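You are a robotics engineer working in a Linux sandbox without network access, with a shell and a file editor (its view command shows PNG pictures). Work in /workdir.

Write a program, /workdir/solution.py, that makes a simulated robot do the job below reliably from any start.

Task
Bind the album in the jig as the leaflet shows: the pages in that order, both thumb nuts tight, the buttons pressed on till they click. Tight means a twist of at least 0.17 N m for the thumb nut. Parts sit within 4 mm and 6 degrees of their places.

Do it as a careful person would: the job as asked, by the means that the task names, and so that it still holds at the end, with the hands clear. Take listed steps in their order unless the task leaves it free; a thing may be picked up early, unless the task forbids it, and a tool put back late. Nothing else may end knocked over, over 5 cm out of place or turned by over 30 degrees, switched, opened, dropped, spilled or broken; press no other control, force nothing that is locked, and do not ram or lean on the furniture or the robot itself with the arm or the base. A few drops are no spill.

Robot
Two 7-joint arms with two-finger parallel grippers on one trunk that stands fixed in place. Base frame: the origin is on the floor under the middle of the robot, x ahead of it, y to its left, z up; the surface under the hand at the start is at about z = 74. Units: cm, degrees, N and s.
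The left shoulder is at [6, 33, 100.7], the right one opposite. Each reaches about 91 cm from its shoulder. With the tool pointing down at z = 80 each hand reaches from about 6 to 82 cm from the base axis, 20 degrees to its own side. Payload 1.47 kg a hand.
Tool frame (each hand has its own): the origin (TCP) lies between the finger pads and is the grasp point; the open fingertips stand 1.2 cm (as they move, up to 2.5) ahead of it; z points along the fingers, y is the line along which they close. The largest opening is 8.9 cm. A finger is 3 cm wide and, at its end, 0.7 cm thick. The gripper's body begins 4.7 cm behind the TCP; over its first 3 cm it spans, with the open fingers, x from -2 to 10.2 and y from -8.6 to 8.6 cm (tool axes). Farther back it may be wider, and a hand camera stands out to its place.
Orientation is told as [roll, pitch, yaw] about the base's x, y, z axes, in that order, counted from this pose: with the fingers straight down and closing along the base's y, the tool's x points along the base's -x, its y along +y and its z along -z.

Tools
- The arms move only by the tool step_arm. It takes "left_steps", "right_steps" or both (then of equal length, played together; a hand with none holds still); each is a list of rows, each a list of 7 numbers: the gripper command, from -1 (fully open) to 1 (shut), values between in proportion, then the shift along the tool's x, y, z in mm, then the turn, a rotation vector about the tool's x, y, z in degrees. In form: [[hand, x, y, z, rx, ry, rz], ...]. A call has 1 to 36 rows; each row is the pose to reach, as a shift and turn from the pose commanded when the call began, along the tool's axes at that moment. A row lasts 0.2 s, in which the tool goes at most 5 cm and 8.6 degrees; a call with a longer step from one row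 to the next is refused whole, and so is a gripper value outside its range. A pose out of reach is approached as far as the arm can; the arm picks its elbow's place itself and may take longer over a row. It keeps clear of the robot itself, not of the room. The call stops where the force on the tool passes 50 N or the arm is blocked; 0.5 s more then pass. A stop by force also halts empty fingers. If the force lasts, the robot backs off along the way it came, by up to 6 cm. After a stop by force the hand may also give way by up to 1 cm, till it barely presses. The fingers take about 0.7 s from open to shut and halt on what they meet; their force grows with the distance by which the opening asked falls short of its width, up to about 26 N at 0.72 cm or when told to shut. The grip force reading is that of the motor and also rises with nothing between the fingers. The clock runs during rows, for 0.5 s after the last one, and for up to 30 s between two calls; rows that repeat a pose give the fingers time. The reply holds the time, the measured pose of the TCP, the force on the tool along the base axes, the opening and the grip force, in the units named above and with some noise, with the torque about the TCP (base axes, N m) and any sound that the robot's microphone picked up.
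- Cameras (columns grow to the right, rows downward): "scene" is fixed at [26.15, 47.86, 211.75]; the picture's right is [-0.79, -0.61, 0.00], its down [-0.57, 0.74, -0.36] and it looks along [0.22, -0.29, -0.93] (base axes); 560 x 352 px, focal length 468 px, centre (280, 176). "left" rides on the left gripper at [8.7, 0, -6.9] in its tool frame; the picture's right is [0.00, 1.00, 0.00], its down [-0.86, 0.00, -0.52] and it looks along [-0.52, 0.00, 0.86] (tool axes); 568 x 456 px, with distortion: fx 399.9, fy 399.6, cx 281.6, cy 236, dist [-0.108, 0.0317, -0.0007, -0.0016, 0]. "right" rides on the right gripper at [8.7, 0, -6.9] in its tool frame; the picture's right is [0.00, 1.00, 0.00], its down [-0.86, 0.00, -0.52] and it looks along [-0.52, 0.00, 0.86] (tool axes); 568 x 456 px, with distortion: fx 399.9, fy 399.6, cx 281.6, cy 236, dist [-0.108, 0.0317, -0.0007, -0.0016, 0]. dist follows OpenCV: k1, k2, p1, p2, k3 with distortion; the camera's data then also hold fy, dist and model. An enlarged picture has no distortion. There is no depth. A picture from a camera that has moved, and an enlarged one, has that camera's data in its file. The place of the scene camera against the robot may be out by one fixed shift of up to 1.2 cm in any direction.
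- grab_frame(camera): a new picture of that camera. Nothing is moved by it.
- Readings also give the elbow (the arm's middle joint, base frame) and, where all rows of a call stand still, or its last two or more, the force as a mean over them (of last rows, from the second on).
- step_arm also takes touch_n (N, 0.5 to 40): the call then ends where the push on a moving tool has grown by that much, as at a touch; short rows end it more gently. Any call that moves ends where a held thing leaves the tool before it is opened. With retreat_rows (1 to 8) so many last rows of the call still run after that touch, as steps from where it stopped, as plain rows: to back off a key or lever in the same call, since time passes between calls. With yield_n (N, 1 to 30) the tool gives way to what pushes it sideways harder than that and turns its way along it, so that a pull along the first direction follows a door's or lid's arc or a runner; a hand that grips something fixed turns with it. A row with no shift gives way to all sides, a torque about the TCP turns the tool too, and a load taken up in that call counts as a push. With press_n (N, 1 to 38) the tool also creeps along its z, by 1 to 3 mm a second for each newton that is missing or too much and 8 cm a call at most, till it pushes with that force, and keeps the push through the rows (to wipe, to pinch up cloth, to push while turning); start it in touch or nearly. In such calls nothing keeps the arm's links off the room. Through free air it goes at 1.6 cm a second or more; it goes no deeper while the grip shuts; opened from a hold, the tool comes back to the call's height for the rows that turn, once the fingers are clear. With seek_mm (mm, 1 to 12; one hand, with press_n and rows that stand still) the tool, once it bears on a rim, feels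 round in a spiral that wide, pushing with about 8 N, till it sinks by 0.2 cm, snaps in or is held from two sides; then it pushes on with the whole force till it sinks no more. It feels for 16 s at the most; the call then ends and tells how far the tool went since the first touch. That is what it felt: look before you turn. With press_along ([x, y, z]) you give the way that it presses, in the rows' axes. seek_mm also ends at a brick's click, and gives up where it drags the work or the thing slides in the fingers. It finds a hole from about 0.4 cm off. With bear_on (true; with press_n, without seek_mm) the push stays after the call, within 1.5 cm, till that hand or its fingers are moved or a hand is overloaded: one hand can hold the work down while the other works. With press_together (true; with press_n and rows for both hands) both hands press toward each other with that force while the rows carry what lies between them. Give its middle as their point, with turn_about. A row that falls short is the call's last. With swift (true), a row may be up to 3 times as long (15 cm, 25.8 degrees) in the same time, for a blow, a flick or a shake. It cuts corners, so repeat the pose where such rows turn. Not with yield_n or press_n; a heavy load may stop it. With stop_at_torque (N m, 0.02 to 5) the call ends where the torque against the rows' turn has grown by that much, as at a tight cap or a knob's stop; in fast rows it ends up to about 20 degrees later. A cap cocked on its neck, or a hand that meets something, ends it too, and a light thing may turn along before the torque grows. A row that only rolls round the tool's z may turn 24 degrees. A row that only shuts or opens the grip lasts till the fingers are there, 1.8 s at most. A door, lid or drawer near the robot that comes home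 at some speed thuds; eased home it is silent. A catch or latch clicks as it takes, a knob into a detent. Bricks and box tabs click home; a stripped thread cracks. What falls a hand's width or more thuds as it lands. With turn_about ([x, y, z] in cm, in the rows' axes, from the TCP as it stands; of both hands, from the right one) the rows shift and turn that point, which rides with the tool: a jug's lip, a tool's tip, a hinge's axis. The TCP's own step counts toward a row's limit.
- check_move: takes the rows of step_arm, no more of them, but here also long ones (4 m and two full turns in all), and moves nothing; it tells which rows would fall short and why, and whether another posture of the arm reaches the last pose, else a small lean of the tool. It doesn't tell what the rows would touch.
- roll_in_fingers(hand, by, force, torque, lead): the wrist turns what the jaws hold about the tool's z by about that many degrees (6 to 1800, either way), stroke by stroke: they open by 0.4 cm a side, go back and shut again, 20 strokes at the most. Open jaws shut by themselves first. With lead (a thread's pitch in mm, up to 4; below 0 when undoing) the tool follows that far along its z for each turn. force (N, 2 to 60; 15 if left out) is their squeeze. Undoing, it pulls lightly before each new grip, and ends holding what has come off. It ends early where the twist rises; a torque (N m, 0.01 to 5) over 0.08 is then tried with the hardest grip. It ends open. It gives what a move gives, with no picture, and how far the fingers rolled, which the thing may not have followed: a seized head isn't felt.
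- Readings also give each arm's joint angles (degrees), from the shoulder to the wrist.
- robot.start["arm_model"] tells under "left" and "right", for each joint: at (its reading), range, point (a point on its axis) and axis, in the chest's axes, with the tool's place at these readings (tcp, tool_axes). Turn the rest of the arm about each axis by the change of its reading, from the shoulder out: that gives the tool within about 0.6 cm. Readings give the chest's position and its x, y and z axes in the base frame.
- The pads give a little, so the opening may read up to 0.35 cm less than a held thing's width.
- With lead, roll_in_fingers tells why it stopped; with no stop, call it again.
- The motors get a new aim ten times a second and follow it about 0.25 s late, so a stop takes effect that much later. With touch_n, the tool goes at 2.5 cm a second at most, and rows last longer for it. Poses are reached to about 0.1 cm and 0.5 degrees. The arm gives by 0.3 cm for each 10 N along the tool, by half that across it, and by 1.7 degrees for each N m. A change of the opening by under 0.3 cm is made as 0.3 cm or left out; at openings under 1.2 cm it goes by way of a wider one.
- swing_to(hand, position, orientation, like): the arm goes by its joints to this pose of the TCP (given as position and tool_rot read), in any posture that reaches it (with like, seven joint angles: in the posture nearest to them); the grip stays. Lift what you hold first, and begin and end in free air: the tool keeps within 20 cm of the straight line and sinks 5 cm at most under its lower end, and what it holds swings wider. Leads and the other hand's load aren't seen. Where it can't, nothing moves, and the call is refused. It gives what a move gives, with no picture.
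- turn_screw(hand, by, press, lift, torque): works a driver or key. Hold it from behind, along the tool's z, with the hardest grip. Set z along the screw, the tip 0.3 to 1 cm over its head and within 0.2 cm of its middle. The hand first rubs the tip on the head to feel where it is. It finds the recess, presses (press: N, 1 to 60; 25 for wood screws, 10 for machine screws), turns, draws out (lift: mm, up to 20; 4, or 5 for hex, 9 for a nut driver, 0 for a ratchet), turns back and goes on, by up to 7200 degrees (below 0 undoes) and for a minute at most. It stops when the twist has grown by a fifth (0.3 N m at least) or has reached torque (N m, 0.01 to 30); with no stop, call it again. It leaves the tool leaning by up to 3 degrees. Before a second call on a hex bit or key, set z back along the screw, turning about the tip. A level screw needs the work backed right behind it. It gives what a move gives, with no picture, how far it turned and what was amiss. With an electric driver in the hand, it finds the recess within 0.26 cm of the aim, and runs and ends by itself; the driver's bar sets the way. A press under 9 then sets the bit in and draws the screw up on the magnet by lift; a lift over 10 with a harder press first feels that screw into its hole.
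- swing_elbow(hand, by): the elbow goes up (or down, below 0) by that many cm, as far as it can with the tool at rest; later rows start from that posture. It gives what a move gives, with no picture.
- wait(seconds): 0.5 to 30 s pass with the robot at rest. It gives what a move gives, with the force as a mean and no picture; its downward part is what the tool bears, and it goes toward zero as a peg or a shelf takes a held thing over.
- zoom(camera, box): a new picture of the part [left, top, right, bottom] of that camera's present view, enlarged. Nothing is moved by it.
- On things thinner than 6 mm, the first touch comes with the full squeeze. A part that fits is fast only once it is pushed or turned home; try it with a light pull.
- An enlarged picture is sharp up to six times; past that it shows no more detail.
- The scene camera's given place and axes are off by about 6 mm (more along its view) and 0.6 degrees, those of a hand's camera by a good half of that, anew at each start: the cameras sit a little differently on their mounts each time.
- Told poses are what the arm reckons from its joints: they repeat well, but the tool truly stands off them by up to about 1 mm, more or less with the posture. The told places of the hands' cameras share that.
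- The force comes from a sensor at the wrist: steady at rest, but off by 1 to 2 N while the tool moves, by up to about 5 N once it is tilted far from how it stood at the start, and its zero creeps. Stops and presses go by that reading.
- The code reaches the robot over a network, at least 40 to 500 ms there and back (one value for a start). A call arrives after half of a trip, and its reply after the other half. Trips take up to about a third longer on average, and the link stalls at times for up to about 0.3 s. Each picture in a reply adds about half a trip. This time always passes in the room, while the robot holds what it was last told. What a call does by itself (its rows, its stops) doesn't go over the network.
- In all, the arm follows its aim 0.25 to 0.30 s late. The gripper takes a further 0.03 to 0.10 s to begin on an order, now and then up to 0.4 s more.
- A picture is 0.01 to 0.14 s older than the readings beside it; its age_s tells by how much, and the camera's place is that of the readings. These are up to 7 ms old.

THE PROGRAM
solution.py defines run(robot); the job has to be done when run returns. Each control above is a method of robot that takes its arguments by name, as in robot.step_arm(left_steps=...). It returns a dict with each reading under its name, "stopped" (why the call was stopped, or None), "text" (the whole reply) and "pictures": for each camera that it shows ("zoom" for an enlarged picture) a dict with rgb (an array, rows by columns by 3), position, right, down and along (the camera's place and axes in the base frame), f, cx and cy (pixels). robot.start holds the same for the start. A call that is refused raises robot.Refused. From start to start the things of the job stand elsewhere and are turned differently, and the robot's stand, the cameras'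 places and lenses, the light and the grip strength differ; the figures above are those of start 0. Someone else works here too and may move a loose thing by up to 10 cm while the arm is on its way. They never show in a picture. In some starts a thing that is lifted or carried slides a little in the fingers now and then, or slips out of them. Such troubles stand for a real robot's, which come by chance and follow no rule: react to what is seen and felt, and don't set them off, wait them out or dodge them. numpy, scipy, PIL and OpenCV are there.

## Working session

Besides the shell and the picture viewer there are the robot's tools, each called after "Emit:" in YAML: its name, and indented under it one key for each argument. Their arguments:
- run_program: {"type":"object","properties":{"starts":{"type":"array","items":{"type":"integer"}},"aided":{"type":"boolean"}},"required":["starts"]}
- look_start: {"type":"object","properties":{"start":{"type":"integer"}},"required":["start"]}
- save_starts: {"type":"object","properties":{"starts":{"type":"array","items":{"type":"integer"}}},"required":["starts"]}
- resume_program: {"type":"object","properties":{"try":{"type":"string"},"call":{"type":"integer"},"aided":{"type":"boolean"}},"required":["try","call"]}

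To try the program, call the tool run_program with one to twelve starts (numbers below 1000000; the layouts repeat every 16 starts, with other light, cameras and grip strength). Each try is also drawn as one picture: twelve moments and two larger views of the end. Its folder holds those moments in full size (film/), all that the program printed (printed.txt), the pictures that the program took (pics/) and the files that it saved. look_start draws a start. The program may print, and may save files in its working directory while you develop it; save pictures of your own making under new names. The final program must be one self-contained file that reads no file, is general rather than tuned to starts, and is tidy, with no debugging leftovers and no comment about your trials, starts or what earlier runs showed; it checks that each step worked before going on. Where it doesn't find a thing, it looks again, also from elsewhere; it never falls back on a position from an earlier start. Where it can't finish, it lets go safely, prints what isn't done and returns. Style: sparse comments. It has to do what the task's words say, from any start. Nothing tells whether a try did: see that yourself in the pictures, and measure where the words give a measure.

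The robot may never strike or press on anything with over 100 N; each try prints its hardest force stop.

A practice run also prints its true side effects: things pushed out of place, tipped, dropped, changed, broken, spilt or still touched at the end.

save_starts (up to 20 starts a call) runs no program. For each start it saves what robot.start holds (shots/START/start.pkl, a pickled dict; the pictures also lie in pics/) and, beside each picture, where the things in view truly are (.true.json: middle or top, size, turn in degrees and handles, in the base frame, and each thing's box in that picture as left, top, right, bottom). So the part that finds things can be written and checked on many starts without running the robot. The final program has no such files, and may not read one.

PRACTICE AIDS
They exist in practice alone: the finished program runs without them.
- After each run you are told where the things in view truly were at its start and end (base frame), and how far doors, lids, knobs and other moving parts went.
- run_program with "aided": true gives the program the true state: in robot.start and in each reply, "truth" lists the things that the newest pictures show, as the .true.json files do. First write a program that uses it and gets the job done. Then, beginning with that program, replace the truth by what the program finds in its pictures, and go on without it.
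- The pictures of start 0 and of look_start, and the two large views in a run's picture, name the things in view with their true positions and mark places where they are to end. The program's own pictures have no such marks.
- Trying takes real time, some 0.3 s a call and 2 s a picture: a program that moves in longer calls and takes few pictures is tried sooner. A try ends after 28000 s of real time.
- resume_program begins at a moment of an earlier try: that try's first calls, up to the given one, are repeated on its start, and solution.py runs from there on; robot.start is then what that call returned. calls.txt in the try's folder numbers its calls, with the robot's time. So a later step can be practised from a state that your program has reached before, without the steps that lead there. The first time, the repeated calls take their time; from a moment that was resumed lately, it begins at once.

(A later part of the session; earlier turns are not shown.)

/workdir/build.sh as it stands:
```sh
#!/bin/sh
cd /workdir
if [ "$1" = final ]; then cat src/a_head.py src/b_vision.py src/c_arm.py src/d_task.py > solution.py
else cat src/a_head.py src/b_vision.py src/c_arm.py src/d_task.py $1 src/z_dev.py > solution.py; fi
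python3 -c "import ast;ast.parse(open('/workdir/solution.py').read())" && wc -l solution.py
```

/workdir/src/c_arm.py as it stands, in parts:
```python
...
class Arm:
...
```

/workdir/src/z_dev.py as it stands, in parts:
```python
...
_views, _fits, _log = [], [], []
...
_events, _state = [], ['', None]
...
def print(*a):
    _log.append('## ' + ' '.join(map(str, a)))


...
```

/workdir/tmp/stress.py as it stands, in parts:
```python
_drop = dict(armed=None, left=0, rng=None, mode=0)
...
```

View /workdir/tmp/a.png

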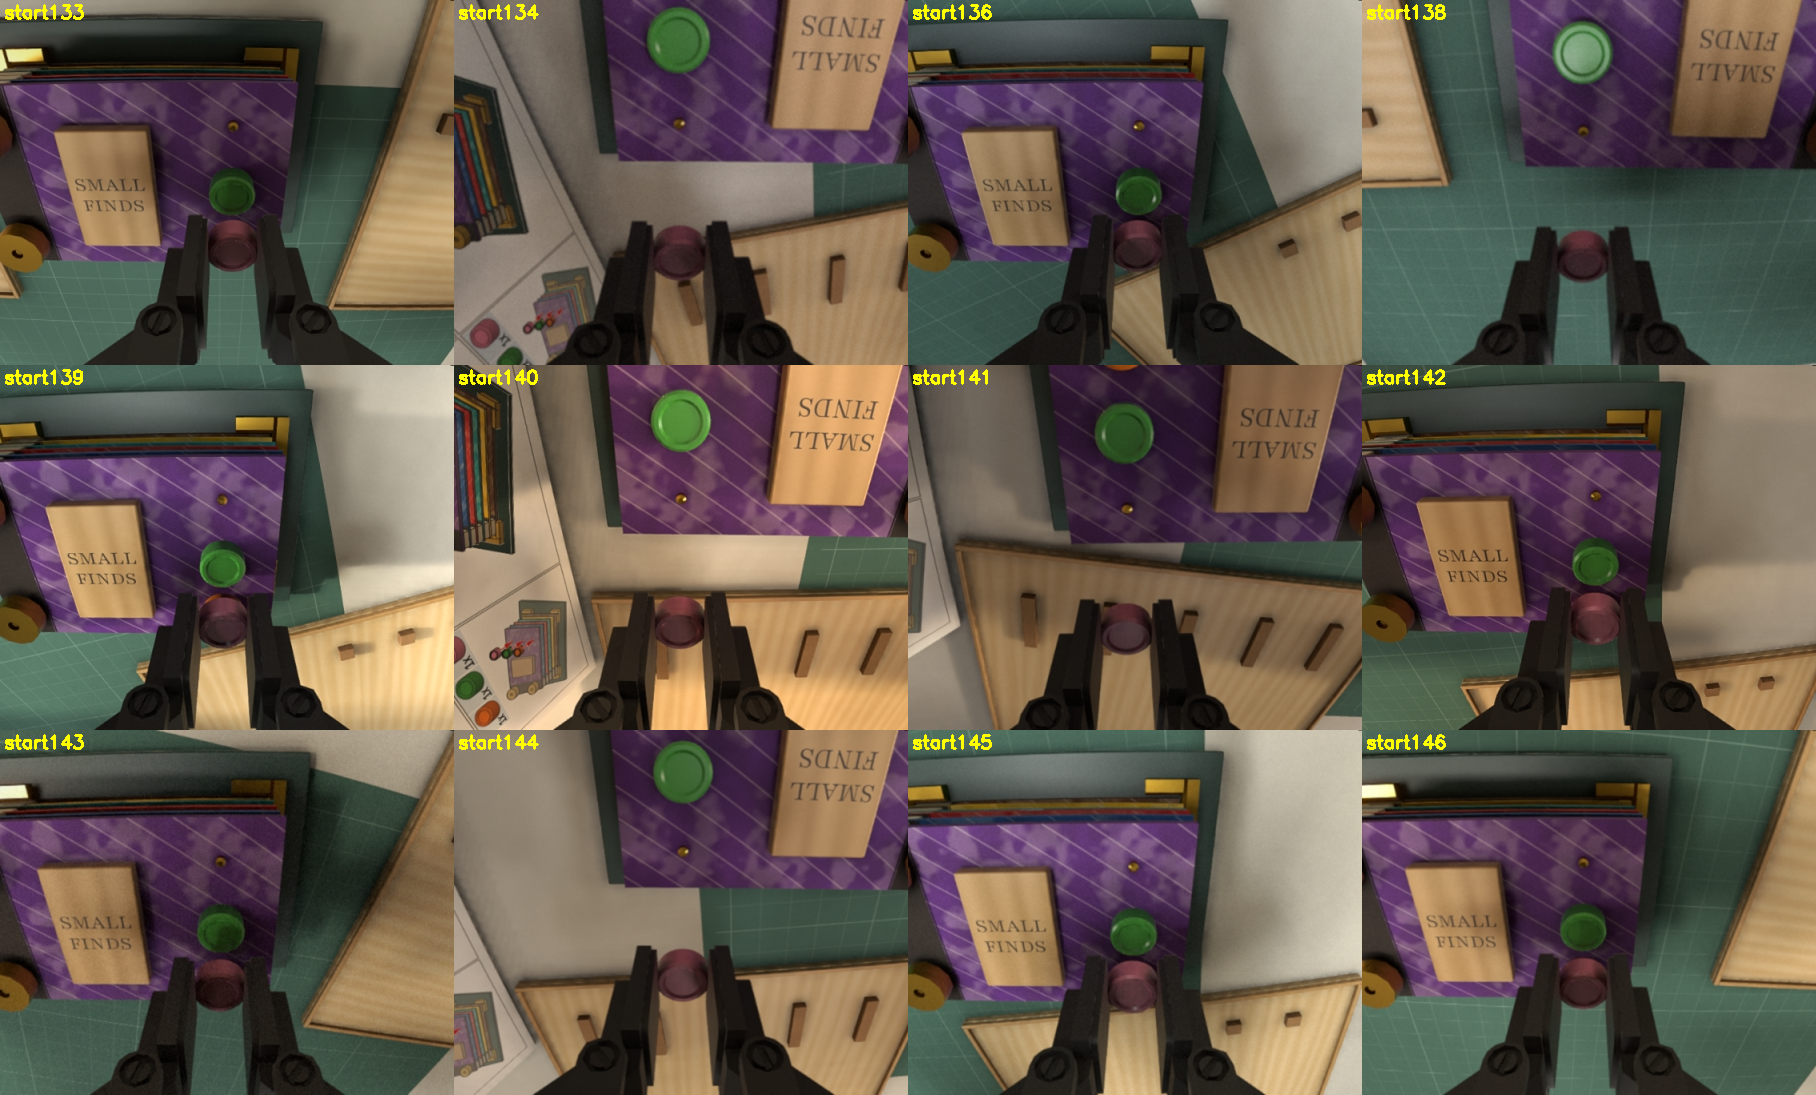

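View /workdir/tmp/b.png

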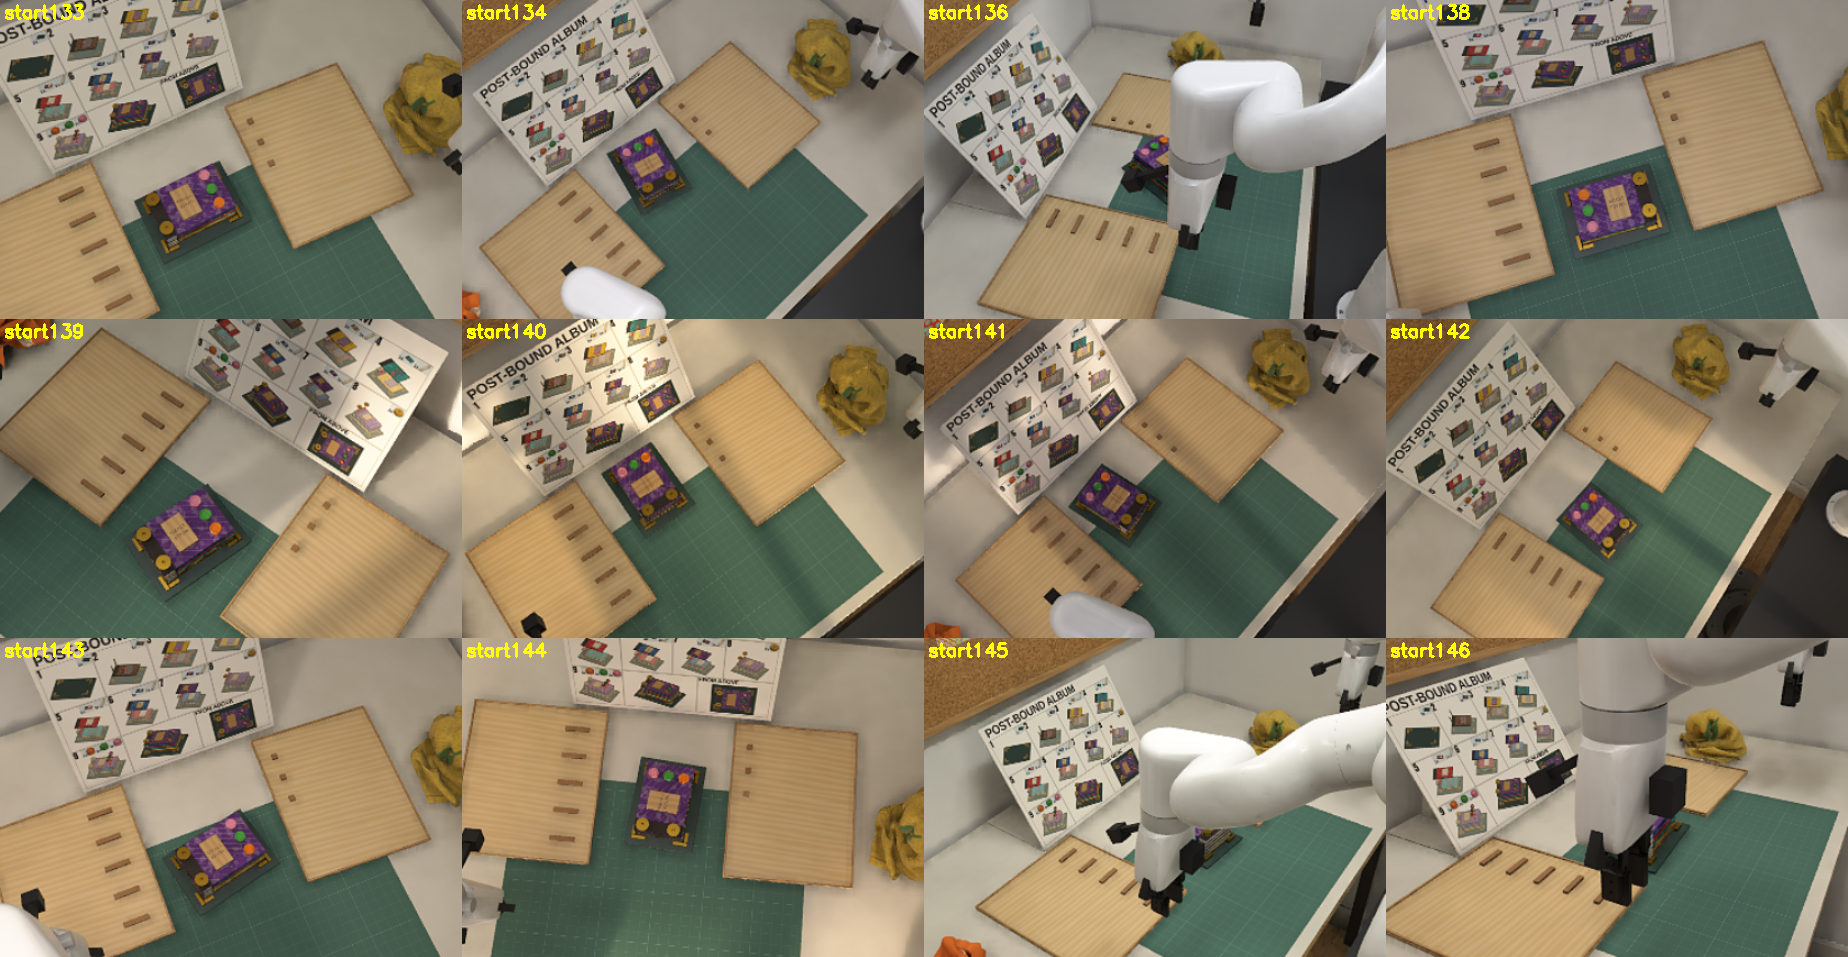

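```bash
cd /workdir; python3 - <<'E'
import cv2,glob,numpy as np
A=[]
for r in ('runs/035_start145','runs/035_start146'):
    P=sorted(glob.glob(r+'/pics/*.png'))
    for p in (P[-7],P[-4],P[-1]):
        im=cv2.imread(p); cv2.putText(im,r[9:]+' '+p.split('/')[-1],(4,18),0,.6,(0,255,255),2); A.append(im)
cv2.imwrite('tmp/a.png',np.vstack([np.hstack(A[:3]),np.hstack(A[3:])]))
# placement errors from the reported end positions (back cover x,y,yaw; nuts; buttons)
D={144:((63.3,12.7,-4.5),[(57.7,16.2),(57.1,10.3)],dict(p=(68.1,15.3),g=(67.8,12.3),o=(67.5,9.3))),
142:((58.7,5.6,-7),[(52.5,3.3),(53.2,9.2)],dict(p=(63.6,8.0),g=(63.2,5.1))),
138:((52.9,3.2,88.5),[(55.8,-2.7),(49.8,-2.6)],dict(p=(50.1,7.8),g=(53.1,7.7),o=(56.0,7.6))),
139:((51.9,7.8,-18),[(45.3,6.7),(47.2,12.4)],dict(p=(57.1,9.3),g=(56.2,6.4),o=(55.2,3.6))),
140:((66.0,9.5,-1),[(60.0,6.7),(60.2,12.7)],dict(p=(70.6,12.4),g=(70.5,9.4),o=(70.4,6.4))),
133:((59.1,3.6,-90),[(56.1,9.5),(62.1,9.5)],dict(p=(62.2,-0.9),g=(59.2,-1.0))),
134:((64.5,9.1,-13),[(58.1,7.5),(59.4,13.3)],dict(p=(69.5,11.0),g=(68.8,8.1),o=(68.2,5.2))),
136:((52.3,7.2,-30),[(48.7,12.8),(45.7,7.6)],dict(p=(57.7,7.6),g=(56.2,5.0))),
141:((62.6,12.0,8),[(57.2,8.2),(56.3,14.1)],dict(p=(66.6,15.6),g=(67.0,12.7),o=(67.5,9.7))),
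143:((54.6,9.0,-78),[(56.2,15.4),(50.4,14.1)],dict(p=(58.6,5.2),g=(55.6,4.6))),
145:((58.5,.8,-5),[(52.9,4.3)],{}),146:((57.3,-.7,-87),[(59.9,5.3)],{})}
for s,((x,y,a),N,B) in D.items():
    f=lambda p:(complex(*p)-complex(x,y))*np.exp(-1j*np.radians(a))
    e=[min(abs(f(p)-complex(-5.9,k)) for k in(-3,3)) for p in N]+[abs(f(p)-complex(4.5,dict(o=-3,g=0,p=3)[k])) for k,p in B.items()]
    print(s,'worst %.1f mm'%(10*max(e)),end='; ')
E
```

```text
144 worst 1.5 mm; 142 worst 1.0 mm; 138 worst 0.9 mm; 139 worst 0.9 mm; 140 worst 1.1 mm; 133 worst 1.4 mm; 134 worst 0.9 mm; 136 worst 0.5 mm; 141 worst 0.9 mm; 143 worst 1.3 mm; 145 worst 0.2 mm; 146 worst 1.0 mm; 
```

View /workdir/tmp/a.png

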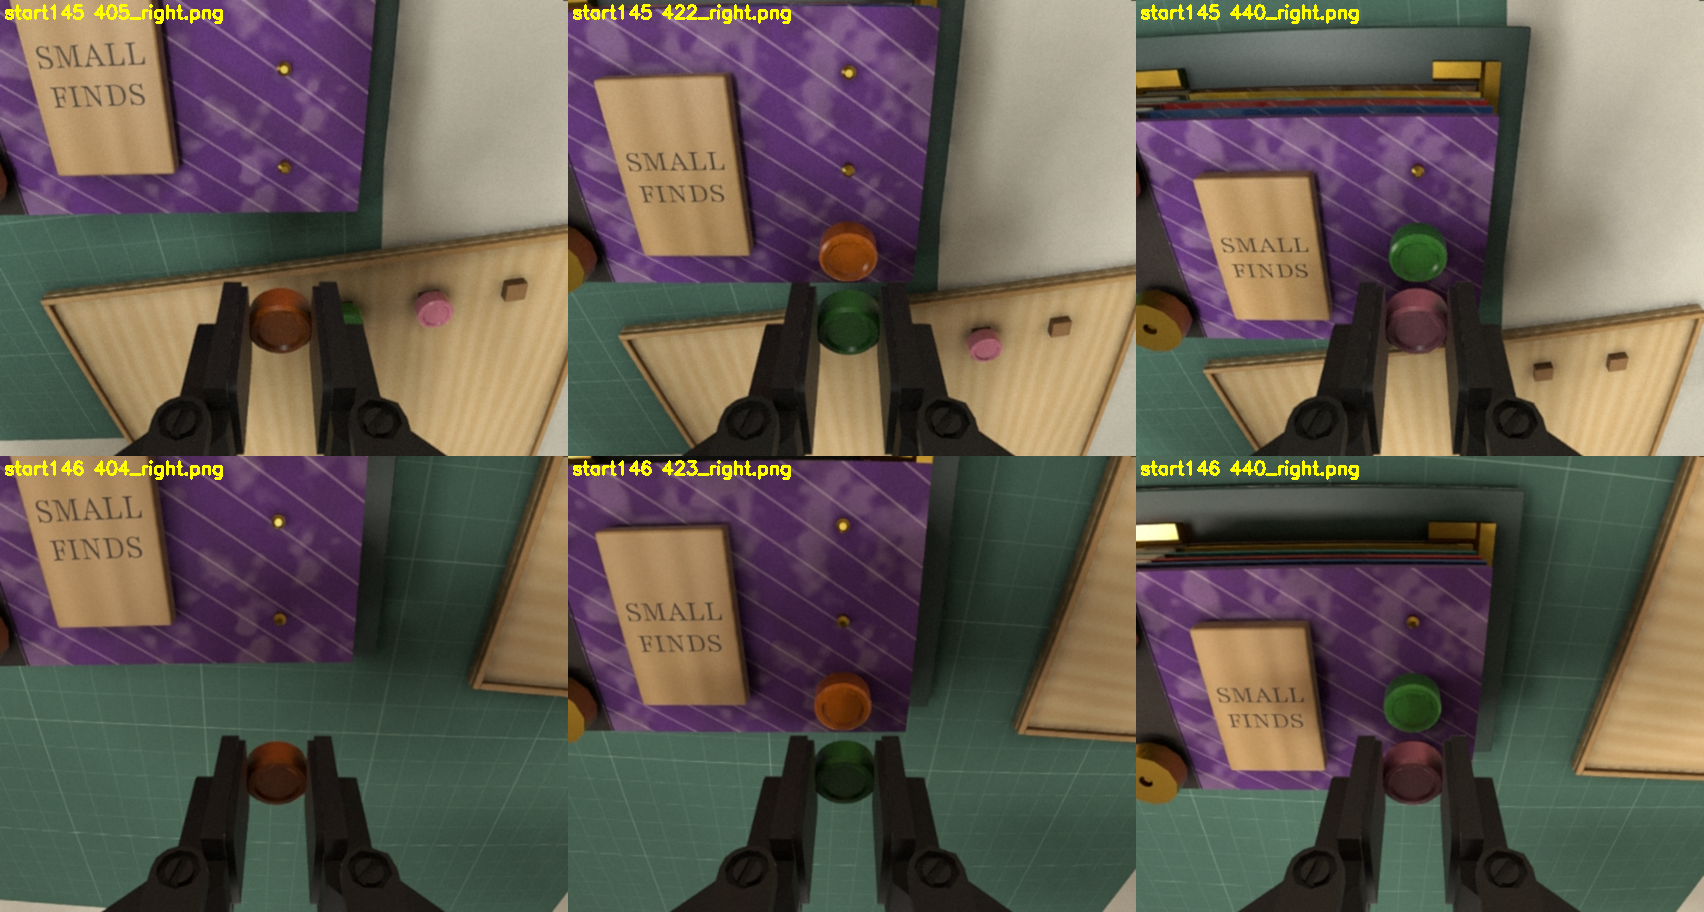

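```bash
cd /workdir; cp tmp/stress.py tmp/stress2.py; cat >> tmp/stress2.py <<'E'


_press0 = Arm.press
def _press1(a, force):
    if a.held and _state[0].endswith('green') and _drop['mode'] == 0:
        _log.append('## WEAK PRESS'); return _press0(a, 4)
    return _press0(a, force)
Arm.press = _press1
E
./build.sh tmp/stress2.py
```

```text
1681 solution.py
```

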